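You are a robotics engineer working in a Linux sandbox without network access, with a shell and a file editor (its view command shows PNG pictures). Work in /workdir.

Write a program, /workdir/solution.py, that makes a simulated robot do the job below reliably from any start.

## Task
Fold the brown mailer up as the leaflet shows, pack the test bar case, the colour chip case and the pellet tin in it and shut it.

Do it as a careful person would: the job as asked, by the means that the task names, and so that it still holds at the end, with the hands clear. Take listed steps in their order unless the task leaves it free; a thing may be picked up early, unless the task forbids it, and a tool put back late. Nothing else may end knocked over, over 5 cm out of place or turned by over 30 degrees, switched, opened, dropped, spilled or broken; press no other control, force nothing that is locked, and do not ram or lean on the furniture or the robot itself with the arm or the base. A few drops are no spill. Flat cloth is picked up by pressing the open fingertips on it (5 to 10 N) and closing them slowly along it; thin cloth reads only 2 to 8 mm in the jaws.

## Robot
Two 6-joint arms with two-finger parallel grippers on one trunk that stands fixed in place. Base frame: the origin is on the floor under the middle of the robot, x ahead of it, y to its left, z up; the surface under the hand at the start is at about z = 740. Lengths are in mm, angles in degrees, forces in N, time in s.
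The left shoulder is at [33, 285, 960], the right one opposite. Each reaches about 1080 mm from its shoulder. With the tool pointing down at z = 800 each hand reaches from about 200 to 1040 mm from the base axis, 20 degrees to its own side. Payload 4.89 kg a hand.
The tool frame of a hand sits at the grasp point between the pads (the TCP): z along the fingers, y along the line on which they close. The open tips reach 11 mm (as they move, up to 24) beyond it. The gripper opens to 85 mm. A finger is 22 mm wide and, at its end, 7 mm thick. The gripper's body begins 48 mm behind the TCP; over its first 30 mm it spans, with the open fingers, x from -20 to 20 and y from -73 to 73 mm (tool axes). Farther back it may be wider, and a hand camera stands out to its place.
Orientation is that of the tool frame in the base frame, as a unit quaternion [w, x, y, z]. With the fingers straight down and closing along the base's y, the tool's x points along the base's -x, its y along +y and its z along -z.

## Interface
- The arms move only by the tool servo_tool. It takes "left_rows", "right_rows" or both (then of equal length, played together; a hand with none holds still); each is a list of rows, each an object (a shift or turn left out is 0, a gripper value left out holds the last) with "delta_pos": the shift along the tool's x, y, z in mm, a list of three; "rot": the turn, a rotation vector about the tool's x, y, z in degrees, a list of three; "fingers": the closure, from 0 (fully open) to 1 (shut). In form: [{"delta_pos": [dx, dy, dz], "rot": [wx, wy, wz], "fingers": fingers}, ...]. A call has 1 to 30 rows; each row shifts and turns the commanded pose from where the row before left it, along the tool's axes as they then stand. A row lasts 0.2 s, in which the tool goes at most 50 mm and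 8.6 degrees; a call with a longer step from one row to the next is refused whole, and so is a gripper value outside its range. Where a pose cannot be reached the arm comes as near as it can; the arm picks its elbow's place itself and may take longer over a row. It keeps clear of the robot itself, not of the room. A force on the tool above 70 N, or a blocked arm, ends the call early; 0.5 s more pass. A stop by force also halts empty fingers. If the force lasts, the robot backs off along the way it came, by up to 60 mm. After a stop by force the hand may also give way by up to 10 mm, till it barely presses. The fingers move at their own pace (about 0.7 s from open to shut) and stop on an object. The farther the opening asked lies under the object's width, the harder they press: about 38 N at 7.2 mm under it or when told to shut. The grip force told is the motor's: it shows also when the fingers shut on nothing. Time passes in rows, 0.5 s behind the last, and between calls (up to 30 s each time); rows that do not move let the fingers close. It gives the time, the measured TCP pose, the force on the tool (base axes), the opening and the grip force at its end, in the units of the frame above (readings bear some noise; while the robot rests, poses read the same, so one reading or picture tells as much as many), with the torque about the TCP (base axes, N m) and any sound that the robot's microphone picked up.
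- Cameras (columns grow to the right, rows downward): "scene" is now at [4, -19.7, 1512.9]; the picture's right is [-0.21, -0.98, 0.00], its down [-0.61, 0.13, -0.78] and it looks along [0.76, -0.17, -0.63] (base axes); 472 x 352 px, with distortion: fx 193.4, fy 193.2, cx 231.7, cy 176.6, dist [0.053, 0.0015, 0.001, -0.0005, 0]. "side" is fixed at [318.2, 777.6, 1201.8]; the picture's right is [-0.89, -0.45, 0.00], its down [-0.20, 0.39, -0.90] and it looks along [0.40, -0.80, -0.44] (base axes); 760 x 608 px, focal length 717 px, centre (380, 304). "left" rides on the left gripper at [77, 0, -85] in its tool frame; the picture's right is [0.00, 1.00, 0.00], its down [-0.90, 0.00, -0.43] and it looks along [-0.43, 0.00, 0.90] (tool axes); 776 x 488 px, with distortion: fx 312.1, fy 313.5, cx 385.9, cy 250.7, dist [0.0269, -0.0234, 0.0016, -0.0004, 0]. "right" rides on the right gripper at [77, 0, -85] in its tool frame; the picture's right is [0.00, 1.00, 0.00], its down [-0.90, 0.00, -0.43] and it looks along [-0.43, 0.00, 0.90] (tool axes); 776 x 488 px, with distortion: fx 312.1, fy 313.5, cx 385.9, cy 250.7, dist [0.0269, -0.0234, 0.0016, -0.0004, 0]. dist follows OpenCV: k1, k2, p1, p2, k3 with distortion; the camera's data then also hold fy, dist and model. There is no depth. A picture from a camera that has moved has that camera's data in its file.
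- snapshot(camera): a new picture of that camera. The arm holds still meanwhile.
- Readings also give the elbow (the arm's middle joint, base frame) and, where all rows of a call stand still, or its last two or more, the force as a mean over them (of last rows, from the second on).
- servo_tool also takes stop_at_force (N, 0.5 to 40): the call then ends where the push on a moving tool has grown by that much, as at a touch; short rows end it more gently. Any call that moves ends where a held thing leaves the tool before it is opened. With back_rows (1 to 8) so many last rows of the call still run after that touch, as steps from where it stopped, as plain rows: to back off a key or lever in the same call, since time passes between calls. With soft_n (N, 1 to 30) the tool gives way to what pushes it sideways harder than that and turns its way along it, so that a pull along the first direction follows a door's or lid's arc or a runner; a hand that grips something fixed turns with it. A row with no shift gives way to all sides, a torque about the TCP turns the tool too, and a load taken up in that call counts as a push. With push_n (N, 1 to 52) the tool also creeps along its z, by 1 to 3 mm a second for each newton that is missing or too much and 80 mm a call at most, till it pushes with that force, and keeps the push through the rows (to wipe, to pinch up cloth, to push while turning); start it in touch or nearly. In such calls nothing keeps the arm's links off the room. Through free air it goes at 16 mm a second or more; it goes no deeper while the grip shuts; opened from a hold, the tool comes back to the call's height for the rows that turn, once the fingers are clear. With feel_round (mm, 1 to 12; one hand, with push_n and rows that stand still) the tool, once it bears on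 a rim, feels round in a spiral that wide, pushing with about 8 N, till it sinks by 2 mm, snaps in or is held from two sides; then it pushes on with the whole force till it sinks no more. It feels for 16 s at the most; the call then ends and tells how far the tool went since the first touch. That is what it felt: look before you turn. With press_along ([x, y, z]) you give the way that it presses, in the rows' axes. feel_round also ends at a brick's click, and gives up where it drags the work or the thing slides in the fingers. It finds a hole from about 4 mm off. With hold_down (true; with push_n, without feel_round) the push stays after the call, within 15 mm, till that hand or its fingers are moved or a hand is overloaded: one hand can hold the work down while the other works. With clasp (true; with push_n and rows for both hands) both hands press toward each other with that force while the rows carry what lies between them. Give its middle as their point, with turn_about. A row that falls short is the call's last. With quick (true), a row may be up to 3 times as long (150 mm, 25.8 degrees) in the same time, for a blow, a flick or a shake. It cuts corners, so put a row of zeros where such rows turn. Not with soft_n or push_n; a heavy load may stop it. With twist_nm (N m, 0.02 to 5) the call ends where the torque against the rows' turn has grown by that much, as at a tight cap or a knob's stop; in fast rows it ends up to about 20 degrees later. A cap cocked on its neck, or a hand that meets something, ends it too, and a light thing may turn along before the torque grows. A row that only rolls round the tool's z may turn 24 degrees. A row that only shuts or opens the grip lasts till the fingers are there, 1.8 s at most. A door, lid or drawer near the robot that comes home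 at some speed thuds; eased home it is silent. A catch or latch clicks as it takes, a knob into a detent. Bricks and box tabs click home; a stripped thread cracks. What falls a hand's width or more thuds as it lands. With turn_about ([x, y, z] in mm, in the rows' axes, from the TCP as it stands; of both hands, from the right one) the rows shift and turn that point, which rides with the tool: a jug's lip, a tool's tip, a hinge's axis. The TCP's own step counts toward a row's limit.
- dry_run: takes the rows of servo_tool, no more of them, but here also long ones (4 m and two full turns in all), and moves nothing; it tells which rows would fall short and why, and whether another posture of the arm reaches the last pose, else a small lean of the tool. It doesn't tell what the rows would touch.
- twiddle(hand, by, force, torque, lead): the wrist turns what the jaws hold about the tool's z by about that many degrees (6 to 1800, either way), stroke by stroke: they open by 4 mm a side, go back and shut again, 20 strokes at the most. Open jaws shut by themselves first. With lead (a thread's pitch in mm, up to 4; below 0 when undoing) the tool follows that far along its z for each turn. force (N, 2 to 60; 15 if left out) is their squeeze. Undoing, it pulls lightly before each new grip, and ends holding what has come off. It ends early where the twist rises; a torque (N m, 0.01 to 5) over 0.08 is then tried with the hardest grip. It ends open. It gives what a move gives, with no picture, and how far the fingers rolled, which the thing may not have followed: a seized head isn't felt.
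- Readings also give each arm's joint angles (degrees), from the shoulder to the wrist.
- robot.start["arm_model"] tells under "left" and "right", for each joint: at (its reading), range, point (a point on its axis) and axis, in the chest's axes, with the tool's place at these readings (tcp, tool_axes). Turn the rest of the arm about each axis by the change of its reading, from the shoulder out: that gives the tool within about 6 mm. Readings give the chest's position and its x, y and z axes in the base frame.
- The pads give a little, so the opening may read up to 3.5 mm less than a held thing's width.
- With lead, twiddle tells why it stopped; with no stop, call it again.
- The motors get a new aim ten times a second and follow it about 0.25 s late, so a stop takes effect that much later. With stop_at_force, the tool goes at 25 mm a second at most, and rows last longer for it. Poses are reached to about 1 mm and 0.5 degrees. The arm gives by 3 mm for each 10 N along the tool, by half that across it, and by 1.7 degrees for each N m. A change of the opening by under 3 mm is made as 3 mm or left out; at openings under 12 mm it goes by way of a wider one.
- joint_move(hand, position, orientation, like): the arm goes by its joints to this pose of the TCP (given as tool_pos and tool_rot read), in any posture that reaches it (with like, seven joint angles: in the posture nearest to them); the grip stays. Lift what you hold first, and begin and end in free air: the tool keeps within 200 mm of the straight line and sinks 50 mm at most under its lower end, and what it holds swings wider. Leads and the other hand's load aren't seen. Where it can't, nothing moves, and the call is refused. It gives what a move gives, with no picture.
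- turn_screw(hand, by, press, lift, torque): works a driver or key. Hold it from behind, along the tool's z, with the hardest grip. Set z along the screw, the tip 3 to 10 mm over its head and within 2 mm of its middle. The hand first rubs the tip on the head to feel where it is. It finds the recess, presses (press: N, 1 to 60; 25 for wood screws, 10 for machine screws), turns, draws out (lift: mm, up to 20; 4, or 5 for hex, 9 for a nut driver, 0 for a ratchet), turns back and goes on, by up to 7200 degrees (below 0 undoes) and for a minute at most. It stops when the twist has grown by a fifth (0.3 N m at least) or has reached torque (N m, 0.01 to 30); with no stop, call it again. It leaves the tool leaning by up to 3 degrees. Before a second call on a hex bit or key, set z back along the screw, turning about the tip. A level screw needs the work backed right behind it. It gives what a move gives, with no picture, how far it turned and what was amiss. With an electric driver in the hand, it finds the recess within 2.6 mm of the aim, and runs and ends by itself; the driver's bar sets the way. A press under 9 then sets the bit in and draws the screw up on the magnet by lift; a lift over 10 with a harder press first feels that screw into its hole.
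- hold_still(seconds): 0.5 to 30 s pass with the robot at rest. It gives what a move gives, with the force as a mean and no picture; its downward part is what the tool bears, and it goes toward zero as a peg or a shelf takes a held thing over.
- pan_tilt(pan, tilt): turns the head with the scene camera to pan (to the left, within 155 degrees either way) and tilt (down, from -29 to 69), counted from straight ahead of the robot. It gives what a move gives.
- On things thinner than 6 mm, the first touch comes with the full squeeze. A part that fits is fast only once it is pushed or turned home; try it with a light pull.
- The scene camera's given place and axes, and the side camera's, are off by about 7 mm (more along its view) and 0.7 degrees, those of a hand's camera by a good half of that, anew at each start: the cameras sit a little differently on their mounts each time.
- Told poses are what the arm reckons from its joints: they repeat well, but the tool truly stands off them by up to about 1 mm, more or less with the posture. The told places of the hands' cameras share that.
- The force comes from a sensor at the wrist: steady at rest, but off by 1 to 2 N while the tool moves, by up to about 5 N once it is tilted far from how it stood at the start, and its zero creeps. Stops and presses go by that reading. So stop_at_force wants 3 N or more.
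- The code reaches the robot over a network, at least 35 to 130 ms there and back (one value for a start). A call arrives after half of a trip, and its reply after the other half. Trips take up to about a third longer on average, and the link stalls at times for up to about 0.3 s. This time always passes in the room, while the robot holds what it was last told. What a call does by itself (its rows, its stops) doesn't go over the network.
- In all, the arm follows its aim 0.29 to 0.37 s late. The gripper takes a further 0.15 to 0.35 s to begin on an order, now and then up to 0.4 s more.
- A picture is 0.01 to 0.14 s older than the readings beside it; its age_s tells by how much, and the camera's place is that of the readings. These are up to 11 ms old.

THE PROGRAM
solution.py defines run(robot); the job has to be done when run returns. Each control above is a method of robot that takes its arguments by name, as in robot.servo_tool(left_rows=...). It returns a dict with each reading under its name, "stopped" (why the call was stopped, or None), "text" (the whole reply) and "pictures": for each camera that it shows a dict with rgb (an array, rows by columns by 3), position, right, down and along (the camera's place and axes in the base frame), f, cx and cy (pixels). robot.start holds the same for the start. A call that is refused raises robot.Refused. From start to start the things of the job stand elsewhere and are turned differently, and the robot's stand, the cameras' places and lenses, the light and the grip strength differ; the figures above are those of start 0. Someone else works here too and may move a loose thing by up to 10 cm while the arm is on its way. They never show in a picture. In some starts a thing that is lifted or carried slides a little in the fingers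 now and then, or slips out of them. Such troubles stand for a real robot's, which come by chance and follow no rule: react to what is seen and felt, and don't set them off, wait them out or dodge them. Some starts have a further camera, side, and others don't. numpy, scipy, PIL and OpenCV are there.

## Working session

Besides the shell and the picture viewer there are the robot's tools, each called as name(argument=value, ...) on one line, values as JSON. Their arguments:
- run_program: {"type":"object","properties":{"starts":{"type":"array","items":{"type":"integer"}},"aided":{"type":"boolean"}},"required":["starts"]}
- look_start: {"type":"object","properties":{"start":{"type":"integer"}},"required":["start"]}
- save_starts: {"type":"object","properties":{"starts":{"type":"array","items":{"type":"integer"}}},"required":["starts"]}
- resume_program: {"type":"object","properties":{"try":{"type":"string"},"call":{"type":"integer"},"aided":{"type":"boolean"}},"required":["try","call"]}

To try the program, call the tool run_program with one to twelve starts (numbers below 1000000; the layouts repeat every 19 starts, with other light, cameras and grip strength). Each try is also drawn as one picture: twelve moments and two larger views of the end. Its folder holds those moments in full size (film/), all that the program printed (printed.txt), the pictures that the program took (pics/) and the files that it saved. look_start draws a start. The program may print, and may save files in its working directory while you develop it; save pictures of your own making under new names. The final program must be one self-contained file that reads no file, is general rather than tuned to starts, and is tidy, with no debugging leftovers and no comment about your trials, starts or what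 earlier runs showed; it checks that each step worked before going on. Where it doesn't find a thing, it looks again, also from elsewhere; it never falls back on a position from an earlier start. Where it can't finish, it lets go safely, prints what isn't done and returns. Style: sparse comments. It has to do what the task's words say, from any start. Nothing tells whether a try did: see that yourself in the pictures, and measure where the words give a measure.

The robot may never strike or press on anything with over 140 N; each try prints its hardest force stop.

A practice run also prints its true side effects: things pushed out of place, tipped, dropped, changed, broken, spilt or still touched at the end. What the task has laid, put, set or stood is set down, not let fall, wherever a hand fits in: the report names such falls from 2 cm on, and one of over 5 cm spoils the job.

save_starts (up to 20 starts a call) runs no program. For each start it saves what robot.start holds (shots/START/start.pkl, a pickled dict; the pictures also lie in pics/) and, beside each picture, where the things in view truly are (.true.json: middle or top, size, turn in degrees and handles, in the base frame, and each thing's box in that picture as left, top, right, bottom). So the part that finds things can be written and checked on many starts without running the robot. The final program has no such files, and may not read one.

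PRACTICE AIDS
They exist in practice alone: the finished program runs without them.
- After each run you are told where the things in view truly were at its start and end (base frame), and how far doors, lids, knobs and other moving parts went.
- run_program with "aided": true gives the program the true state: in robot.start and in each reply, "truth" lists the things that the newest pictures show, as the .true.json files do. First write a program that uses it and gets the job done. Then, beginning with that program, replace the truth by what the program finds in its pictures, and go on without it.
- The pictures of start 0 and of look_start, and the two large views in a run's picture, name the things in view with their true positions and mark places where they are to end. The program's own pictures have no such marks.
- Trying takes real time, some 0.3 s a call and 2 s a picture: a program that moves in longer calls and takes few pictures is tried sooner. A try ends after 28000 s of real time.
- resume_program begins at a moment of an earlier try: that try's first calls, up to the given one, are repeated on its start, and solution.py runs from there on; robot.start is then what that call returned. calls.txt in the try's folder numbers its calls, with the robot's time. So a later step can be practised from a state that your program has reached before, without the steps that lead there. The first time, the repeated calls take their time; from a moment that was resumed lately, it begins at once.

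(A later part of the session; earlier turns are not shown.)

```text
truly, parts that move: brown mailer right back ear turns from 90 (shut) to 0 (open) degrees: 0 at the start, -37.9 to 150.3 on the way, 89.5 at the end; brown mailer right lid wing turns from 90 (shut) to 0 (open) degrees: 0 at the start, -11.9 to 156.3 on the way, 90.8 at the end; brown mailer right outer wall turns from 90 (shut) to 0 (open) degrees: -0 at the start, -0 to 90.4 on the way, 89.6 at the end; brown mailer right wall top turns from 90 (shut) to 0 (open) degrees: 0 at the start, -0.2 to 92.7 on the way, 90.9 at the end; brown mailer right inner wall turns from 90 (shut) to 0 (open) degrees: 0 at the start, 0 to 109.9 on the way, 88.5 at the end; brown mailer back wall turns from 90 (shut) to 0 (open) degrees: -0 at the start, -0 to 150.5 on the way, 91.2 at the end; brown mailer lid turns from 90 (shut) to 0 (open) degrees: -0 at the start, -2.5 to 91.2 on the way, 91.2 at the end; brown mailer right front ear turns from 90 (shut) to 0 (open) degrees: -0 at the start, -67.3 to 148.9 on the way, 89.5 at the end

start 32: the program ran to its end; ended at 928 s after 380 calls; force stops 0; side effects: none; picture: runs/044_start32/film.png
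truly, at the start (base frame, mm): brown mailer middle [659.0, -92.0, 741.0], turned -73.0 degrees; test bar case middle [763.0, 204.0, 749.0], turned -150.0 degrees; brown mailer inside top [663.0, -91.0, 743.0], turned -73.0 degrees; colour chip case middle [602.0, 282.0, 748.0], turned -134.0 degrees; pellet tin middle [715.0, -385.0, 749.0], turned -168.0 degrees; brown mailer right inner wall middle [717.0, -283.0, 741.0], turned to 0.0 degrees (shut 90.0, open 0.0); brown mailer right front ear middle [611.0, -232.0, 741.0], turned to -0.0 degrees (shut 90.0, open 0.0); brown mailer right wall top middle [707.0, -250.0, 741.0], turned to 0.0 degrees (shut 90.0, open 0.0); brown mailer right outer wall middle [697.0, -216.0, 741.0], turned to -0.0 degrees (shut 90.0, open 0.0); brown mailer right back ear middle [777.0, -181.0, 741.0], turned to 0.0 degrees (shut 90.0, open 0.0); brown mailer front wall middle [575.0, -118.0, 741.0], turned to 0.0 degrees (shut 90.0, open 0.0); brown mailer back wall middle [743.0, -66.0, 741.0], turned to -0.0 degrees (shut 90.0, open 0.0); brown mailer right lid wing middle [858.0, -146.0, 741.0], turned to 0.0 degrees (shut 90.0, open 0.0); brown mailer left inner wall middle [600.0, 98.0, 741.0], turned to 0.0 degrees (shut 90.0, open 0.0); brown mailer left wall top middle [610.0, 65.0, 741.0], turned to 0.0 degrees (shut 90.0, open 0.0); brown mailer lid middle [825.0, -41.0, 741.0], turned to -0.0 degrees (shut 90.0, open 0.0)
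truly, at the end (base frame, mm): brown mailer middle [621.0, -11.0, 741.0], turned -89.0 degrees; test bar case middle [620.0, 52.0, 752.0], turned -176.0 degrees; brown mailer inside top [625.0, -11.0, 743.0], turned -89.0 degrees; colour chip case middle [624.0, -67.0, 751.0], turned -177.0 degrees; pellet tin middle [620.0, -6.0, 752.0], turned 147.0 degrees; brown mailer left wall top middle [619.0, 84.0, 804.0], turned to 93.0 degrees (shut 90.0, open 0.0); brown mailer right wall top middle [623.0, -106.0, 804.0], turned to 91.2 degrees (shut 90.0, open 0.0); brown mailer left lid wing middle [620.0, 76.0, 779.0], turned to 89.2 degrees (shut 90.0, open 0.0); brown mailer left back ear middle [650.0, 85.0, 771.0], turned to 89.5 degrees (shut 90.0, open 0.0); brown mailer right lid wing middle [624.0, -97.0, 779.0], turned to 92.2 degrees (shut 90.0, open 0.0); brown mailer right back ear middle [654.0, -106.0, 771.0], turned to 89.5 degrees (shut 90.0, open 0.0); brown mailer left outer wall middle [619.0, 87.0, 773.0], turned to 89.6 degrees (shut 90.0, open 0.0); brown mailer right outer wall middle [623.0, -110.0, 773.0], turned to 89.6 degrees (shut 90.0, open 0.0); brown mailer left inner wall middle [619.0, 80.0, 773.0], turned to 86.4 degrees (shut 90.0, open 0.0); brown mailer right inner wall middle [623.0, -103.0, 773.0], turned to 88.1 degrees (shut 90.0, open 0.0); brown mailer left front ear middle [587.0, 83.0, 772.0], turned to 89.5 degrees (shut 90.0, open 0.0)
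truly, parts that move: brown mailer right inner wall turns from 90 (shut) to 0 (open) degrees: 0 at the start, 0 to 109.4 on the way, 88.1 at the end; brown mailer right front ear turns from 90 (shut) to 0 (open) degrees: -0 at the start, -69 to 148 on the way, 89.5 at the end; brown mailer right wall top turns from 90 (shut) to 0 (open) degrees: 0 at the start, -0.2 to 94 on the way, 91.2 at the end; brown mailer right outer wall turns from 90 (shut) to 0 (open) degrees: -0 at the start, -0 to 90.4 on the way, 89.6 at the end; brown mailer right back ear turns from 90 (shut) to 0 (open) degrees: 0 at the start, -37.8 to 151.9 on the way, 89.5 at the end; brown mailer front wall turns from 90 (shut) to 0 (open) degrees: 0 at the start, 0 to 158.1 on the way, 89.2 at the end; brown mailer back wall turns from 90 (shut) to 0 (open) degrees: -0 at the start, -0 to 150.5 on the way, 91.2 at the end; brown mailer right lid wing turns from 90 (shut) to 0 (open) degrees: 0 at the start, -10.5 to 159 on the way, 92.2 at the end

start 33: the program ran to its end; ended at 1214 s after 479 calls; force stops 2, the hardest at 108 N; side effects: none; picture: runs/044_start33/film.png
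truly, at the start (base frame, mm): brown mailer middle [706.0, 8.0, 741.0], turned -116.0 degrees; test bar case middle [727.0, 291.0, 749.0], turned -134.0 degrees; brown mailer inside top [710.0, 6.0, 743.0], turned -116.0 degrees; colour chip case middle [853.0, 309.0, 748.0], turned -54.0 degrees; pellet tin middle [692.0, -309.0, 749.0], turned -132.0 degrees; brown mailer right inner wall middle [620.0, -172.0, 741.0], turned to 0.0 degrees (shut 90.0, open 0.0); brown mailer right wall top middle [634.0, -141.0, 741.0], turned to 0.0 degrees (shut 90.0, open 0.0); brown mailer right front ear middle [576.0, -63.0, 741.0], turned to -0.0 degrees (shut 90.0, open 0.0); brown mailer right outer wall middle [650.0, -109.0, 741.0], turned to -0.0 degrees (shut 90.0, open 0.0); brown mailer right back ear middle [732.0, -138.0, 741.0], turned to 0.0 degrees (shut 90.0, open 0.0); brown mailer left front ear middle [680.0, 153.0, 741.0], turned to -0.0 degrees (shut 90.0, open 0.0); brown mailer front wall middle [627.0, 46.0, 741.0], turned to 0.0 degrees (shut 90.0, open 0.0); brown mailer left inner wall middle [793.0, 187.0, 741.0], turned to 0.0 degrees (shut 90.0, open 0.0); brown mailer left wall top middle [778.0, 156.0, 741.0], turned to 0.0 degrees (shut 90.0, open 0.0); brown mailer right lid wing middle [816.0, -168.0, 741.0], turned to 0.0 degrees (shut 90.0, open 0.0); brown mailer left outer wall middle [763.0, 125.0, 741.0], turned to -0.0 degrees (shut 90.0, open 0.0)
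truly, at the end (base frame, mm): brown mailer middle [650.0, 41.0, 741.0], turned -95.0 degrees; test bar case middle [662.0, 101.0, 752.0], turned 177.0 degrees; brown mailer inside top [654.0, 40.0, 743.0], turned -95.0 degrees; colour chip case middle [643.0, -19.0, 751.0], turned -3.0 degrees; pellet tin middle [649.0, 42.0, 752.0], turned 180.0 degrees; brown mailer right wall top middle [643.0, -54.0, 805.0], turned to 89.1 degrees (shut 90.0, open 0.0); brown mailer left wall top middle [658.0, 135.0, 804.0], turned to 93.2 degrees (shut 90.0, open 0.0); brown mailer right lid wing middle [644.0, -47.0, 779.0], turned to 89.1 degrees (shut 90.0, open 0.0); brown mailer right back ear middle [673.0, -57.0, 771.0], turned to 89.5 degrees (shut 90.0, open 0.0); brown mailer left lid wing middle [658.0, 126.0, 779.0], turned to 91.9 degrees (shut 90.0, open 0.0); brown mailer left back ear middle [688.0, 133.0, 771.0], turned to 89.5 degrees (shut 90.0, open 0.0); brown mailer right outer wall middle [642.0, -58.0, 773.0], turned to 89.6 degrees (shut 90.0, open 0.0); brown mailer left outer wall middle [658.0, 139.0, 773.0], turned to 89.6 degrees (shut 90.0, open 0.0); brown mailer right inner wall middle [643.0, -51.0, 774.0], turned to 90.3 degrees (shut 90.0, open 0.0); brown mailer left inner wall middle [657.0, 132.0, 773.0], turned to 86.1 degrees (shut 90.0, open 0.0); brown mailer right front ear middle [611.0, -52.0, 772.0], turned to 89.5 degrees (shut 90.0, open 0.0)
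truly, parts that move: brown mailer right inner wall turns from 90 (shut) to 0 (open) degrees: 0 at the start, 0 to 108.9 on the way, 90.3 at the end; brown mailer right wall top turns from 90 (shut) to 0 (open) degrees: 0 at the start, -0.2 to 96.9 on the way, 89.1 at the end; brown mailer right front ear turns from 90 (shut) to 0 (open) degrees: -0 at the start, -64.5 to 148.2 on the way, 89.5 at the end; brown mailer right outer wall turns from 90 (shut) to 0 (open) degrees: -0 at the start, -0 to 90.5 on the way, 89.6 at the end; brown mailer right back ear turns from 90 (shut) to 0 (open) degrees: 0 at the start, -47.3 to 149 on the way, 89.5 at the end; brown mailer left front ear turns from 90 (shut) to 0 (open) degrees: -0 at the start, -64.5 to 152.8 on the way, 89.5 at the end; brown mailer front wall turns from 90 (shut) to 0 (open) degrees: 0 at the start, 0 to 156.8 on the way, 89.2 at the end; brown mailer left inner wall turns from 90 (shut) to 0 (open) degrees: 0 at the start, 0 to 99.7 on the way, 86.1 at the end

start 36: the program ran to its end; ended at 962 s after 377 calls; force stops 0; side effects: none; picture: runs/044_start36/film.png
truly, at the start (base frame, mm): brown mailer middle [692.0, 96.0, 741.0], turned -87.0 degrees; test bar case middle [657.0, 530.0, 749.0], turned -84.0 degrees; brown mailer inside top [696.0, 96.0, 743.0], turned -87.0 degrees; colour chip case middle [756.0, 425.0, 748.0], turned -138.0 degrees; pellet tin middle [627.0, -189.0, 749.0], turned 15.0 degrees; brown mailer right front ear middle [613.0, -29.0, 741.0], turned to -0.0 degrees (shut 90.0, open 0.0); brown mailer right wall top middle [702.0, -68.0, 741.0], turned to 0.0 degrees (shut 90.0, open 0.0); brown mailer right outer wall middle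 [700.0, -34.0, 741.0], turned to -0.0 degrees (shut 90.0, open 0.0); brown mailer right inner wall middle [704.0, -103.0, 741.0], turned to 0.0 degrees (shut 90.0, open 0.0); brown mailer front wall middle [604.0, 91.0, 741.0], turned to 0.0 degrees (shut 90.0, open 0.0); brown mailer right back ear middle [786.0, -18.0, 741.0], turned to 0.0 degrees (shut 90.0, open 0.0); brown mailer left inner wall middle [680.0, 295.0, 741.0], turned to 0.0 degrees (shut 90.0, open 0.0); brown mailer left wall top middle [682.0, 261.0, 741.0], turned to 0.0 degrees (shut 90.0, open 0.0); brown mailer back wall middle [780.0, 101.0, 741.0], turned to -0.0 degrees (shut 90.0, open 0.0); brown mailer left front ear middle [598.0, 211.0, 741.0], turned to -0.0 degrees (shut 90.0, open 0.0); brown mailer left outer wall middle [684.0, 226.0, 741.0], turned to -0.0 degrees (shut 90.0, open 0.0)
truly, at the end (base frame, mm): brown mailer middle [615.0, 1.0, 741.0], turned -90.0 degrees; test bar case middle [616.0, 64.0, 752.0], turned 1.0 degrees; brown mailer inside top [619.0, 1.0, 743.0], turned -90.0 degrees; colour chip case middle [619.0, -55.0, 751.0], turned -178.0 degrees; pellet tin middle [614.0, 3.0, 752.0], turned -30.0 degrees; brown mailer right wall top middle [615.0, -94.0, 804.0], turned to 91.8 degrees (shut 90.0, open 0.0); brown mailer left wall top middle [615.0, 96.0, 805.0], turned to 89.5 degrees (shut 90.0, open 0.0); brown mailer right lid wing middle [616.0, -86.0, 779.0], turned to 89.7 degrees (shut 90.0, open 0.0); brown mailer right back ear middle [646.0, -94.0, 771.0], turned to 89.5 degrees (shut 90.0, open 0.0); brown mailer left lid wing middle [615.0, 88.0, 779.0], turned to 89.1 degrees (shut 90.0, open 0.0); brown mailer left back ear middle [645.0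, 96.0, 771.0], turned to 89.5 degrees (shut 90.0, open 0.0); brown mailer right outer wall middle [615.0, -98.0, 773.0], turned to 89.6 degrees (shut 90.0, open 0.0); brown mailer left outer wall middle [615.0, 99.0, 773.0], turned to 89.6 degrees (shut 90.0, open 0.0); brown mailer right inner wall middle [615.0, -91.0, 773.0], turned to 87.5 degrees (shut 90.0, open 0.0); brown mailer left inner wall middle [615.0, 92.0, 774.0], turned to 89.8 degrees (shut 90.0, open 0.0); brown mailer right front ear middle [583.0, -94.0, 772.0], turned to 89.5 degrees (shut 90.0, open 0.0)
truly, parts that move: brown mailer right front ear turns from 90 (shut) to 0 (open) degrees: -0 at the start, -64.5 to 147.9 on the way, 89.5 at the end; brown mailer right wall top turns from 90 (shut) to 0 (open) degrees: 0 at the start, -0.2 to 96.8 on the way, 91.8 at the end; brown mailer right outer wall turns from 90 (shut) to 0 (open) degrees: -0 at the start, -0 to 90.4 on the way, 89.6 at the end; brown mailer right inner wall turns from 90 (shut) to 0 (open) degrees: 0 at the start, 0 to 109.4 on the way, 87.5 at the end; brown mailer front wall turns from 90 (shut) to 0 (open) degrees: 0 at the start, 0 to 156.8 on the way, 89.2 at the end; brown mailer right back ear turns from 90 (shut) to 0 (open) degrees: 0 at the start, -48 to 149 on the way, 89.5 at the end; brown mailer left inner wall turns from 90 (shut) to 0 (open) degrees: 0 at the start, 0 to 109.7 on the way, 89.8 at the end; brown mailer left wall top turns from 90 (shut) to 0 (open) degrees: 0 at the start, -1.5 to 98.1 on the way, 89.5 at the end

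start 20: the program ran to its end; ended at 1075 s after 472 calls; force stops 0; side effects: none; picture: runs/044_start20/film.png
truly, at the start (base frame, mm): brown mailer middle [780.0, 50.0, 742.0], turned 138.0 degrees; test bar case middle [644.0, 333.0, 749.0], turned -128.0 degrees; brown mailer inside top [777.0, 47.0, 743.0], turned 138.0 degrees; colour chip case middle [790.0, 301.0, 748.0], turned -125.0 degrees; pellet tin middle [684.0, -355.0, 749.0], turned -7.0 degrees; brown mailer left lid wing middle [747.0, -154.0, 742.0], turned to 0.0 degrees (shut 90.0, open 0.0); brown mailer tuck flap middle [610.0, -142.0, 742.0], turned to -0.0 degrees (shut 90.0, open 0.0); brown mailer lid middle [664.0, -80.0, 742.0], turned to 0.0 degrees (shut 90.0, open 0.0); brown mailer right inner wall middle [631.0, 182.0, 741.0], turned to 0.0 degrees (shut 90.0, open 0.0); brown mailer left back ear middle [812.0, -94.0, 741.0], turned to 0.0 degrees (shut 90.0, open 0.0); brown mailer right wall top middle [657.0, 160.0, 741.0], turned to 0.0 degrees (shut 90.0, open 0.0); brown mailer back wall middle [722.0, -16.0, 741.0], turned to 0.0 degrees (shut 90.0, open 0.0); brown mailer right outer wall middle [683.0, 137.0, 742.0], turned to -0.0 degrees (shut 90.0, open 0.0); brown mailer right front ear middle [748.0, 195.0, 742.0], turned to -0.0 degrees (shut 90.0, open 0.0); brown mailer right lid wing middle [582.0, -7.0, 742.0], turned to 0.0 degrees (shut 90.0, open 0.0); brown mailer right back ear middle [633.0, 65.0, 741.0], turned to 0.0 degrees (shut 90.0, open 0.0)
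truly, at the end (base frame, mm): brown mailer middle [646.0, -3.0, 741.0], turned -91.0 degrees; test bar case middle [648.0, 59.0, 752.0], turned 178.0 degrees; brown mailer inside top [650.0, -3.0, 743.0], turned -91.0 degrees; colour chip case middle [648.0, -56.0, 751.0], turned 177.0 degrees; pellet tin middle [680.0, -388.0, 749.0], turned -11.0 degrees; brown mailer right lid wing middle [701.0, -115.0, 860.0], turned to -1.2 degrees (shut 90.0, open 0.0); brown mailer left lid wing middle [705.0, 106.0, 860.0], turned to 0.0 degrees (shut 90.0, open 0.0); brown mailer left wall top middle [648.0, 92.0, 804.0], turned to 92.3 degrees (shut 90.0, open 0.0); brown mailer right wall top middle [645.0, -99.0, 805.0], turned to 89.1 degrees (shut 90.0, open 0.0); brown mailer left front ear middle [616.0, 92.0, 772.0], turned to 89.5 degrees (shut 90.0, open 0.0); brown mailer right front ear middle [613.0, -98.0, 772.0], turned to 89.5 degrees (shut 90.0, open 0.0); brown mailer left outer wall middle [648.0, 95.0, 773.0], turned to 89.6 degrees (shut 90.0, open 0.0); brown mailer right outer wall middle [644.0, -102.0, 773.0], turned to 89.6 degrees (shut 90.0, open 0.0); brown mailer left inner wall middle [648.0, 88.0, 773.0], turned to 87.1 degrees (shut 90.0, open 0.0); brown mailer right inner wall middle [645.0, -95.0, 774.0], turned to 90.2 degrees (shut 90.0, open 0.0); brown mailer left back ear middle [680.0, 91.0, 772.0], turned to 89.5 degrees (shut 90.0, open 0.0)
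truly, parts that move: brown mailer left lid wing turns from 90 (shut) to 0 (open) degrees: 0 at the start, 0 to 0.1 on the way, 0 at the end; brown mailer tuck flap turns from 90 (shut) to 0 (open) degrees: -0 at the start, -0.1 to 0.3 on the way, 0.1 at the end; brown mailer lid turns from 90 (shut) to 0 (open) degrees: 0 at the start, -2.4 to 16.8 on the way, 1.8 at the end; brown mailer right inner wall turns from 90 (shut) to 0 (open) degrees: 0 at the start, 0 to 109.4 on the way, 90.2 at the end; brown mailer left back ear turns from 90 (shut) to 0 (open) degrees: 0 at the start, -42.6 to 150.7 on the way, 89.5 at the end; brown mailer right wall top turns from 90 (shut) to 0 (open) degrees: 0 at the start, -0.2 to 93.6 on the way, 89.1 at the end; brown mailer back wall turns from 90 (shut) to 0 (open) degrees: 0 at the start, 0 to 151.8 on the way, 89.1 at the end; brown mailer right outer wall turns from 90 (shut) to 0 (open) degrees: -0 at the start, -0 to 90.4 on the way, 89.6 at the end

start 27: the program ran to its end; ended at 1012 s after 418 calls; force stops 0; side effects: none; picture: runs/044_start27/film.png
truly, at the start (base frame, mm): brown mailer middle [689.0, -80.0, 741.0], turned -53.0 degrees; test bar case middle [776.0, 378.0, 749.0], turned 14.0 degrees; brown mailer inside top [692.0, -77.0, 743.0], turned -53.0 degrees; colour chip case middle [688.0, 234.0, 748.0], turned 148.0 degrees; pellet tin middle [729.0, -347.0, 749.0], turned -116.0 degrees; brown mailer right front ear middle [691.0, -227.0, 741.0], turned to -0.0 degrees (shut 90.0, open 0.0); brown mailer right wall top middle [788.0, -211.0, 741.0], turned to 0.0 degrees (shut 90.0, open 0.0); brown mailer right outer wall middle [767.0, -183.0, 741.0], turned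 to -0.0 degrees (shut 90.0, open 0.0); brown mailer right inner wall middle [808.0, -239.0, 741.0], turned to 0.0 degrees (shut 90.0, open 0.0); brown mailer front wall middle [619.0, -132.0, 741.0], turned to 0.0 degrees (shut 90.0, open 0.0); brown mailer left lid wing middle [762.0, 114.0, 741.0], turned to 0.0 degrees (shut 90.0, open 0.0); brown mailer left back ear middle [686.0, 68.0, 741.0], turned to 0.0 degrees (shut 90.0, open 0.0); brown mailer left inner wall middle [569.0, 80.0, 741.0], turned to 0.0 degrees (shut 90.0, open 0.0); brown mailer left wall top middle [590.0, 52.0, 741.0], turned to 0.0 degrees (shut 90.0, open 0.0); brown mailer left outer wall middle [611.0, 24.0, 741.0], turned to -0.0 degrees (shut 90.0, open 0.0); brown mailer right back ear middle [830.0, -123.0, 741.0], turned to 0.0 degrees (shut 90.0, open 0.0)
truly, at the end (base frame, mm): brown mailer middle [642.0, -2.0, 741.0], turned -90.0 degrees; test bar case middle [642.0, 60.0, 752.0], turned 1.0 degrees; brown mailer inside top [646.0, -2.0, 743.0], turned -90.0 degrees; colour chip case middle [643.0, -60.0, 751.0], turned -177.0 degrees; pellet tin middle [642.0, -1.0, 752.0], turned -158.0 degrees; brown mailer right wall top middle [642.0, -97.0, 805.0], turned to 90.1 degrees (shut 90.0, open 0.0); brown mailer left wall top middle [641.0, 93.0, 804.0], turned to 91.8 degrees (shut 90.0, open 0.0); brown mailer right lid wing middle [643.0, -89.0, 779.0], turned to 89.0 degrees (shut 90.0, open 0.0); brown mailer right back ear middle [673.0, -97.0, 771.0], turned to 89.5 degrees (shut 90.0, open 0.0); brown mailer left lid wing middle [642.0, 85.0, 779.0], turned to 89.0 degrees (shut 90.0, open 0.0); brown mailer right outer wall middle [642.0, -101.0, 773.0],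 turned to 89.6 degrees (shut 90.0, open 0.0); brown mailer left back ear middle [672.0, 93.0, 771.0], turned to 89.5 degrees (shut 90.0, open 0.0); brown mailer left outer wall middle [641.0, 97.0, 773.0], turned to 89.6 degrees (shut 90.0, open 0.0); brown mailer right inner wall middle [642.0, -93.0, 774.0], turned to 89.3 degrees (shut 90.0, open 0.0); brown mailer left inner wall middle [641.0, 89.0, 773.0], turned to 87.5 degrees (shut 90.0, open 0.0); brown mailer right front ear middle [610.0, -97.0, 772.0], turned to 89.5 degrees (shut 90.0, open 0.0)
truly, parts that move: brown mailer right front ear turns from 90 (shut) to 0 (open) degrees: -0 at the start, -60.7 to 152.2 on the way, 89.5 at the end; brown mailer right wall top turns from 90 (shut) to 0 (open) degrees: 0 at the start, -0.3 to 92.3 on the way, 90.1 at the end; brown mailer right outer wall turns from 90 (shut) to 0 (open) degrees: -0 at the start, -0 to 90.4 on the way, 89.6 at the end; brown mailer right inner wall turns from 90 (shut) to 0 (open) degrees: 0 at the start, 0 to 109.5 on the way, 89.3 at the end; brown mailer front wall turns from 90 (shut) to 0 (open) degrees: 0 at the start, 0 to 155.6 on the way, 89.2 at the end; brown mailer left lid wing turns from 90 (shut) to 0 (open) degrees: 0 at the start, 0 to 153 on the way, 89 at the end; brown mailer left back ear turns from 90 (shut) to 0 (open) degrees: 0 at the start, -47 to 150.7 on the way, 89.5 at the end; brown mailer left inner wall turns from 90 (shut) to 0 (open) degrees: 0 at the start, 0 to 109.2 on the way, 87.5 at the end

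start 34: the program ran to its end; ended at 1057 s after 443 calls; force stops 0; side effects: none; picture: runs/044_start34/film.png
truly, at the start (base frame, mm): brown mailer middle [829.0, -73.0, 741.0], turned 50.0 degrees; test bar case middle [802.0, 292.0, 749.0], turned -46.0 degrees; brown mailer inside top [826.0, -70.0, 743.0], turned 50.0 degrees; colour chip case middle [599.0, 282.0, 748.0], turned 46.0 degrees; pellet tin middle [780.0, -471.0, 749.0], turned -166.0 degrees; brown mailer left inner wall middle [701.0, -224.0, 741.0], turned to 0.0 degrees (shut 90.0, open 0.0); brown mailer left wall top middle [723.0, -198.0, 741.0], turned to 0.0 degrees (shut 90.0, open 0.0); brown mailer left outer wall middle [745.0, -172.0, 741.0], turned to -0.0 degrees (shut 90.0, open 0.0); brown mailer left front ear middle [818.0, -220.0, 741.0], turned to -0.0 degrees (shut 90.0, open 0.0); brown mailer left back ear middle [686.0, -108.0, 741.0], turned to 0.0 degrees (shut 90.0, open 0.0); brown mailer right lid wing middle [767.0, 125.0, 741.0], turned to 0.0 degrees (shut 90.0, open 0.0); brown mailer tuck flap middle [633.0, 94.0, 741.0], turned to -0.0 degrees (shut 90.0, open 0.0); brown mailer front wall middle [896.0, -129.0, 741.0], turned to 0.0 degrees (shut 90.0, open 0.0); brown mailer lid middle [696.0, 40.0, 741.0], turned to -0.0 degrees (shut 90.0, open 0.0); brown mailer left lid wing middle [625.0, -44.0, 741.0], turned to 0.0 degrees (shut 90.0, open 0.0); brown mailer right back ear middle [841.0, 75.0, 741.0], turned to 0.0 degrees (shut 90.0, open 0.0)
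truly, at the end (base frame, mm): brown mailer middle [639.0, -1.0, 741.0], turned -90.0 degrees; test bar case middle [639.0, 62.0, 752.0], turned 2.0 degrees; brown mailer inside top [643.0, -1.0, 743.0], turned -90.0 degrees; colour chip case middle [643.0, -57.0, 751.0], turned 2.0 degrees; pellet tin middle [639.0, 0.0, 752.0], turned 147.0 degrees; brown mailer right wall top middle [640.0, -97.0, 804.0], turned to 91.0 degrees (shut 90.0, open 0.0); brown mailer left wall top middle [639.0, 94.0, 804.0], turned to 92.3 degrees (shut 90.0, open 0.0); brown mailer right lid wing middle [640.0, -89.0, 779.0], turned to 89.2 degrees (shut 90.0, open 0.0); brown mailer left lid wing middle [640.0, 86.0, 779.0], turned to 89.0 degrees (shut 90.0, open 0.0); brown mailer right back ear middle [670.0, -96.0, 771.0], turned to 89.5 degrees (shut 90.0, open 0.0); brown mailer left back ear middle [670.0, 94.0, 771.0], turned to 89.5 degrees (shut 90.0, open 0.0); brown mailer right outer wall middle [640.0, -100.0, 773.0], turned to 89.6 degrees (shut 90.0, open 0.0); brown mailer left outer wall middle [639.0, 97.0, 773.0], turned to 89.6 degrees (shut 90.0, open 0.0); brown mailer right inner wall middle [640.0, -93.0, 773.0], turned to 88.3 degrees (shut 90.0, open 0.0); brown mailer left inner wall middle [639.0, 90.0, 773.0], turned to 87.1 degrees (shut 90.0, open 0.0); brown mailer right front ear middle [608.0, -97.0, 772.0], turned to 89.5 degrees (shut 90.0, open 0.0)
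truly, parts that move: brown mailer left inner wall turns from 90 (shut) to 0 (open) degrees: 0 at the start, 0 to 109.2 on the way, 87.1 at the end; brown mailer left wall top turns from 90 (shut) to 0 (open) degrees: 0 at the start, -1.5 to 98.8 on the way, 92.3 at the end; brown mailer left outer wall turns from 90 (shut) to 0 (open) degrees: -0 at the start, -0.2 to 90.4 on the way, 89.6 at the end; brown mailer left front ear turns from 90 (shut) to 0 (open) degrees: -0 at the start, -58.2 to 155.3 on the way, 89.6 at the end; brown mailer left back ear turns from 90 (shut) to 0 (open) degrees: 0 at the start, -46.2 to 145.3 on the way, 89.5 at the end; brown mailer right lid wing turns from 90 (shut) to 0 (open) degrees: 0 at the start, -10.4 to 154 on the way, 89.2 at the end; brown mailer tuck flap turns from 90 (shut) to 0 (open) degrees: -0 at the start, -0.1 to 115.6 on the way, 88.4 at the end; brown mailer front wall turns from 90 (shut) to 0 (open) degrees: 0 at the start, -0.1 to 154.9 on the way, 89.2 at the end

start 35: the program ran to its end; ended at 997 s after 395 calls; force stops 0; side effects: none; picture: runs/044_start35/film.png
truly, at the start (base frame, mm): brown mailer middle [746.0, -75.0, 741.0], turned -80.0 degrees; test bar case middle [827.0, 257.0, 749.0], turned 159.0 degrees; brown mailer inside top [750.0, -74.0, 743.0], turned -80.0 degrees; colour chip case middle [638.0, 304.0, 748.0], turned 90.0 degrees; pellet tin middle [703.0, -449.0, 749.0], turned -30.0 degrees; brown mailer right front ear middle [682.0, -208.0, 741.0], turned to -0.0 degrees (shut 90.0, open 0.0); brown mailer right inner wall middle [781.0, -271.0, 741.0], turned to 0.0 degrees (shut 90.0, open 0.0); brown mailer right wall top middle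 [775.0, -237.0, 741.0], turned to 0.0 degrees (shut 90.0, open 0.0); brown mailer left inner wall middle [711.0, 121.0, 741.0], turned to 0.0 degrees (shut 90.0, open 0.0); brown mailer right outer wall middle [769.0, -203.0, 741.0], turned to -0.0 degrees (shut 90.0, open 0.0); brown mailer left wall top middle [717.0, 88.0, 741.0], turned to 0.0 degrees (shut 90.0, open 0.0); brown mailer front wall middle [660.0, -90.0, 741.0], turned to 0.0 degrees (shut 90.0, open 0.0); brown mailer left front ear middle [640.0, 28.0, 741.0], turned to -0.0 degrees (shut 90.0, open 0.0); brown mailer left outer wall middle [724.0, 53.0, 741.0], turned to -0.0 degrees (shut 90.0, open 0.0); brown mailer right back ear middle [853.0, -178.0, 741.0], turned to 0.0 degrees (shut 90.0, open 0.0); brown mailer left back ear middle [811.0, 59.0, 741.0], turned to 0.0 degrees (shut 90.0, open 0.0)
truly, at the end (base frame, mm): brown mailer middle [638.0, 0.0, 741.0], turned -90.0 degrees; test bar case middle [638.0, 62.0, 752.0], turned -179.0 degrees; brown mailer inside top [642.0, 0.0, 743.0], turned -90.0 degrees; colour chip case middle [640.0, -57.0, 751.0], turned -177.0 degrees; pellet tin middle [636.0, 3.0, 752.0], turned -74.0 degrees; brown mailer right wall top middle [638.0, -95.0, 804.0], turned to 91.1 degrees (shut 90.0, open 0.0); brown mailer left wall top middle [637.0, 95.0, 804.0], turned to 92.2 degrees (shut 90.0, open 0.0); brown mailer right lid wing middle [639.0, -87.0, 779.0], turned to 89.1 degrees (shut 90.0, open 0.0); brown mailer left lid wing middle [638.0, 87.0, 779.0], turned to 90.7 degrees (shut 90.0, open 0.0); brown mailer right back ear middle [669.0, -95.0, 771.0], turned to 89.5 degrees (shut 90.0, open 0.0); brown mailer left back ear middle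 [668.0, 96.0, 771.0], turned to 89.5 degrees (shut 90.0, open 0.0); brown mailer right outer wall middle [638.0, -98.0, 773.0], turned to 89.6 degrees (shut 90.0, open 0.0); brown mailer left outer wall middle [637.0, 99.0, 773.0], turned to 89.6 degrees (shut 90.0, open 0.0); brown mailer right inner wall middle [638.0, -91.0, 773.0], turned to 88.3 degrees (shut 90.0, open 0.0); brown mailer left inner wall middle [637.0, 92.0, 773.0], turned to 87.2 degrees (shut 90.0, open 0.0); brown mailer right front ear middle [607.0, -95.0, 772.0], turned to 89.5 degrees (shut 90.0, open 0.0)
truly, parts that move: brown mailer right front ear turns from 90 (shut) to 0 (open) degrees: -0 at the start, -61.9 to 150.5 on the way, 89.5 at the end; brown mailer right inner wall turns from 90 (shut) to 0 (open) degrees: 0 at the start, 0 to 109.7 on the way, 88.3 at the end; brown mailer right wall top turns from 90 (shut) to 0 (open) degrees: 0 at the start, -0.3 to 93.5 on the way, 91.1 at the end; brown mailer left inner wall turns from 90 (shut) to 0 (open) degrees: 0 at the start, 0 to 108.9 on the way, 87.2 at the end; brown mailer right outer wall turns from 90 (shut) to 0 (open) degrees: -0 at the start, -0 to 90.4 on the way, 89.6 at the end; brown mailer left wall top turns from 90 (shut) to 0 (open) degrees: 0 at the start, -1.4 to 98.1 on the way, 92.2 at the end; brown mailer front wall turns from 90 (shut) to 0 (open) degrees: 0 at the start, 0 to 156 on the way, 89.2 at the end; brown mailer left front ear turns from 90 (shut) to 0 (open) degrees: -0 at the start, -61.9 to 150.9 on the way, 89.5 at the end

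start 25: the program ran to its end; ended at 1008 s after 400 calls; force stops 0; side effects: none; picture: runs/044_start25/film.png
truly, at the start (base frame, mm): brown mailer middle [704.0, 81.0, 741.0], turned -105.0 degrees; test bar case middle [737.0, 376.0, 749.0], turned 59.0 degrees; brown mailer inside top [708.0, 80.0, 743.0], turned -105.0 degrees; colour chip case middle [880.0, 384.0, 748.0], turned 151.0 degrees; pellet tin middle [916.0, -157.0, 749.0], turned 161.0 degrees; brown mailer left front ear middle [652.0, 220.0, 741.0], turned to -0.0 degrees (shut 90.0, open 0.0); brown mailer right front ear middle [589.0, -12.0, 741.0], turned to -0.0 degrees (shut 90.0, open 0.0); brown mailer right inner wall middle [651.0, -111.0, 741.0], turned to 0.0 degrees (shut 90.0, open 0.0); brown mailer right wall top middle [660.0, -78.0, 741.0], turned to 0.0 degrees (shut 90.0, open 0.0); brown mailer right outer wall middle [670.0, -44.0, 741.0], turned to -0.0 degrees (shut 90.0, open 0.0); brown mailer front wall middle [619.0, 104.0, 741.0], turned to 0.0 degrees (shut 90.0, open 0.0); brown mailer left wall top middle [747.0, 240.0, 741.0], turned to 0.0 degrees (shut 90.0, open 0.0); brown mailer left inner wall middle [756.0, 273.0, 741.0], turned to 0.0 degrees (shut 90.0, open 0.0); brown mailer left outer wall middle [738.0, 206.0, 741.0], turned to -0.0 degrees (shut 90.0, open 0.0); brown mailer right back ear middle [756.0, -58.0, 741.0], turned to 0.0 degrees (shut 90.0, open 0.0); brown mailer back wall middle [789.0, 58.0, 741.0], turned to -0.0 degrees (shut 90.0, open 0.0)
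truly, at the end (base frame, mm): brown mailer middle [639.0, 0.0, 741.0], turned -90.0 degrees; test bar case middle [641.0, 60.0, 752.0], turned 1.0 degrees; brown mailer inside top [643.0, 0.0, 743.0], turned -90.0 degrees; colour chip case middle [641.0, -56.0, 751.0], turned -178.0 degrees; pellet tin middle [640.0, 3.0, 752.0], turned 118.0 degrees; brown mailer right wall top middle [639.0, -95.0, 804.0], turned to 91.9 degrees (shut 90.0, open 0.0); brown mailer left wall top middle [639.0, 95.0, 804.0], turned to 93.1 degrees (shut 90.0, open 0.0); brown mailer right lid wing middle [640.0, -87.0, 779.0], turned to 90.2 degrees (shut 90.0, open 0.0); brown mailer right back ear middle [670.0, -95.0, 771.0], turned to 89.5 degrees (shut 90.0, open 0.0); brown mailer left lid wing middle [640.0, 87.0, 779.0], turned to 89.1 degrees (shut 90.0, open 0.0); brown mailer left back ear middle [670.0, 95.0, 771.0], turned to 89.5 degrees (shut 90.0, open 0.0); brown mailer right outer wall middle [639.0, -98.0, 773.0], turned to 89.6 degrees (shut 90.0, open 0.0); brown mailer left outer wall middle [639.0, 99.0, 773.0], turned to 89.6 degrees (shut 90.0, open 0.0); brown mailer right inner wall middle [639.0, -91.0, 773.0], turned to 87.5 degrees (shut 90.0, open 0.0); brown mailer left inner wall middle [639.0, 91.0, 773.0], turned to 86.2 degrees (shut 90.0, open 0.0); brown mailer right front ear middle [607.0, -95.0, 772.0], turned to 89.5 degrees (shut 90.0, open 0.0)
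truly, parts that move: brown mailer left front ear turns from 90 (shut) to 0 (open) degrees: -0 at the start, -60.6 to 148.7 on the way, 89.5 at the end; brown mailer right front ear turns from 90 (shut) to 0 (open) degrees: -0 at the start, -60.6 to 150.9 on the way, 89.5 at the end; brown mailer right inner wall turns from 90 (shut) to 0 (open) degrees: 0 at the start, 0 to 110.2 on the way, 87.5 at the end; brown mailer right wall top turns from 90 (shut) to 0 (open) degrees: 0 at the start, -0.2 to 94.2 on the way, 91.9 at the end; brown mailer right outer wall turns from 90 (shut) to 0 (open) degrees: -0 at the start, -0 to 90.4 on the way, 89.6 at the end; brown mailer front wall turns from 90 (shut) to 0 (open) degrees: 0 at the start, 0 to 155.6 on the way, 89.2 at the end; brown mailer left wall top turns from 90 (shut) to 0 (open) degrees: 0 at the start, -1.5 to 98.2 on the way, 93.1 at the end; brown mailer left inner wall turns from 90 (shut) to 0 (open) degrees: 0 at the start, 0 to 108.5 on the way, 86.2 at the end

start 31: the program ran to its end; ended at 966 s after 397 calls; force stops 0; side effects: none; picture: runs/044_start31/film.png
truly, at the start (base frame, mm): brown mailer middle [705.0, -36.0, 741.0], turned -104.0 degrees; test bar case middle [814.0, 381.0, 749.0], turned 67.0 degrees; brown mailer inside top [709.0, -37.0, 743.0], turned -104.0 degrees; colour chip case middle [954.0, 141.0, 748.0], turned -139.0 degrees; pellet tin middle [790.0, -315.0, 749.0], turned 8.0 degrees; brown mailer right front ear middle [592.0, -132.0, 741.0], turned to -0.0 degrees (shut 90.0, open 0.0); brown mailer right inner wall middle [658.0, -230.0, 741.0], turned to 0.0 degrees (shut 90.0, open 0.0); brown mailer right wall top middle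 [666.0, -196.0, 741.0], turned to 0.0 degrees (shut 90.0, open 0.0); brown mailer right outer wall middle [674.0, -163.0, 741.0], turned to -0.0 degrees (shut 90.0, open 0.0); brown mailer front wall middle [620.0, -16.0, 741.0], turned to 0.0 degrees (shut 90.0, open 0.0); brown mailer right back ear middle [761.0, -173.0, 741.0], turned to 0.0 degrees (shut 90.0, open 0.0); brown mailer left inner wall middle [752.0, 157.0, 741.0], turned to 0.0 degrees (shut 90.0, open 0.0); brown mailer left front ear middle [649.0, 101.0, 741.0], turned to -0.0 degrees (shut 90.0, open 0.0); brown mailer left wall top middle [744.0, 124.0, 741.0], turned to 0.0 degrees (shut 90.0, open 0.0); brown mailer back wall middle [791.0, -57.0, 741.0], turned to -0.0 degrees (shut 90.0, open 0.0); brown mailer left outer wall middle [736.0, 90.0, 741.0], turned to -0.0 degrees (shut 90.0, open 0.0)
truly, at the end (base frame, mm): brown mailer middle [634.0, 2.0, 741.0], turned -90.0 degrees; test bar case middle [636.0, 62.0, 752.0], turned 0.0 degrees; brown mailer inside top [638.0, 2.0, 743.0], turned -90.0 degrees; colour chip case middle [635.0, -56.0, 751.0], turned -178.0 degrees; pellet tin middle [633.0, 4.0, 752.0], turned -33.0 degrees; brown mailer right wall top middle [634.0, -94.0, 804.0], turned to 91.7 degrees (shut 90.0, open 0.0); brown mailer left wall top middle [633.0, 97.0, 804.0], turned to 93.6 degrees (shut 90.0, open 0.0); brown mailer right lid wing middle [631.0, -86.0, 792.0], turned to 89.8 degrees (shut 90.0, open 0.0); brown mailer left lid wing middle [630.0, 86.0, 792.0], turned to 97.0 degrees (shut 90.0, open 0.0); brown mailer right back ear middle [665.0, -94.0, 771.0], turned to 89.5 degrees (shut 90.0, open 0.0); brown mailer left back ear middle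 [664.0, 97.0, 771.0], turned to 89.5 degrees (shut 90.0, open 0.0); brown mailer right outer wall middle [634.0, -97.0, 773.0], turned to 89.6 degrees (shut 90.0, open 0.0); brown mailer left outer wall middle [633.0, 100.0, 773.0], turned to 89.6 degrees (shut 90.0, open 0.0); brown mailer right inner wall middle [634.0, -90.0, 773.0], turned to 87.7 degrees (shut 90.0, open 0.0); brown mailer left inner wall middle [634.0, 93.0, 773.0], turned to 85.7 degrees (shut 90.0, open 0.0); brown mailer lid middle [635.0, 2.0, 815.0], turned to 78.1 degrees (shut 90.0, open 0.0)
truly, parts that move: brown mailer right front ear turns from 90 (shut) to 0 (open) degrees: -0 at the start, -67.6 to 149.7 on the way, 89.5 at the end; brown mailer right inner wall turns from 90 (shut) to 0 (open) degrees: 0 at the start, 0 to 109.2 on the way, 87.7 at the end; brown mailer right wall top turns from 90 (shut) to 0 (open) degrees: 0 at the start, -0.2 to 93.7 on the way, 91.7 at the end; brown mailer right outer wall turns from 90 (shut) to 0 (open) degrees: -0 at the start, -0 to 90.4 on the way, 89.6 at the end; brown mailer front wall turns from 90 (shut) to 0 (open) degrees: 0 at the start, 0 to 157.7 on the way, 89.6 at the end; brown mailer right back ear turns from 90 (shut) to 0 (open) degrees: 0 at the start, -43.4 to 149.8 on the way, 89.5 at the end; brown mailer left inner wall turns from 90 (shut) to 0 (open) degrees: 0 at the start, 0 to 100 on the way, 85.7 at the end; brown mailer left front ear turns from 90 (shut) to 0 (open) degrees: -0 at the start, -67.6 to 150.9 on the way, 89.5 at the end
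```

```bash
cd /workdir && for d in runs/044*; do echo "== $d"; grep -v "^   c \|^  look\|^  see\|^STEP\|^  z\|^  cal\|^  spots\|SOUND\|left the tool" $d/log.txt | cut -c1-150; grep -A14 Traceback $d/printed.txt | tail -4; done
```

```text
== runs/044_start20
pack the pellet tin: the pellet tin met something on its way down
pack the pellet tin: the pellet tin met something on its way down
pack the pellet tin: the pellet tin met something on its way down
pack the pellet tin: the pellet tin met something on its way down
pack the pellet tin: the pellet tin met something on its way down
Not done: could not pack the pellet tin; the steps after it are left undone too.
END t=1075 real=1152
== runs/044_start24
shut the lid: the lid met something
  !! STOP 401 stopped in row 23 (left hand): the force on the tool passed its limit at 92 N (the readings are from after the
shut the lid: stopped in row 23 (left hand): the force on the tool passed its limit at 92 N (the readings are from after the stop); the commanded pose
  !! STOP 415 stopped in row 23 (right hand): the force on the tool passed its limit at 70 N (the readings are from after th
shut the lid: stopped in row 23 (right hand): the force on the tool passed its limit at 70 N (the readings are from after the stop); the commanded pos
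  !! STOP 429 stopped in row 23 (right hand): the force on the tool passed its limit at 73 N (the readings are from after th
shut the lid: stopped in row 23 (right hand): the force on the tool passed its limit at 73 N (the readings are from after the stop); the commanded pos
  !! STOP 443 stopped in row 19 (right hand): the force on the tool passed its limit at 70 N (the readings are from after th
shut the lid: stopped in row 19 (right hand): the force on the tool passed its limit at 70 N (the readings are from after the stop); the commanded pos
Not done: could not shut the lid; the steps after it are left undone too.
END t=1140 real=1263
== runs/044_start25
The mailer is folded, packed and shut.
END t=1007 real=1184
== runs/044_start26
lift the lid off the table: not yet done
The mailer is folded, packed and shut.
END t=972 real=1098
== runs/044_start27
pack the pellet tin: the pellet tin was not gripped squarely
The mailer is folded, packed and shut.
END t=1012 real=1155
== runs/044_start28
The mailer is folded, packed and shut.
END t=944 real=1095
== runs/044_start31
The mailer is folded, packed and shut.
END t=966 real=1123
== runs/044_start32
The mailer is folded, packed and shut.
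END t=928 real=1063
== runs/044_start33
raise the front wall: not yet done
shut the lid: the lid met something
  !! STOP 439 stopped in row 23 (right hand): the force on the tool passed its limit at 105 N (the readings are from after t
shut the lid: stopped in row 23 (right hand): the force on the tool passed its limit at 105 N (the readings are from after the stop); the commanded po
  !! STOP 453 stopped in row 23 (right hand): the force on the tool passed its limit at 108 N (the readings are from after t
shut the lid: stopped in row 23 (right hand): the force on the tool passed its limit at 108 N (the readings are from after the stop); the commanded po
The mailer is folded, packed and shut.
END t=1214 real=1342
== runs/044_start34
pack the test bar case: the test bar case was not gripped squarely
The mailer is folded, packed and shut.
END t=1056 real=1225
== runs/044_start35
The mailer is folded, packed and shut.
END t=997 real=1151
== runs/044_start36
The mailer is folded, packed and shut.
END t=962 real=1069
```

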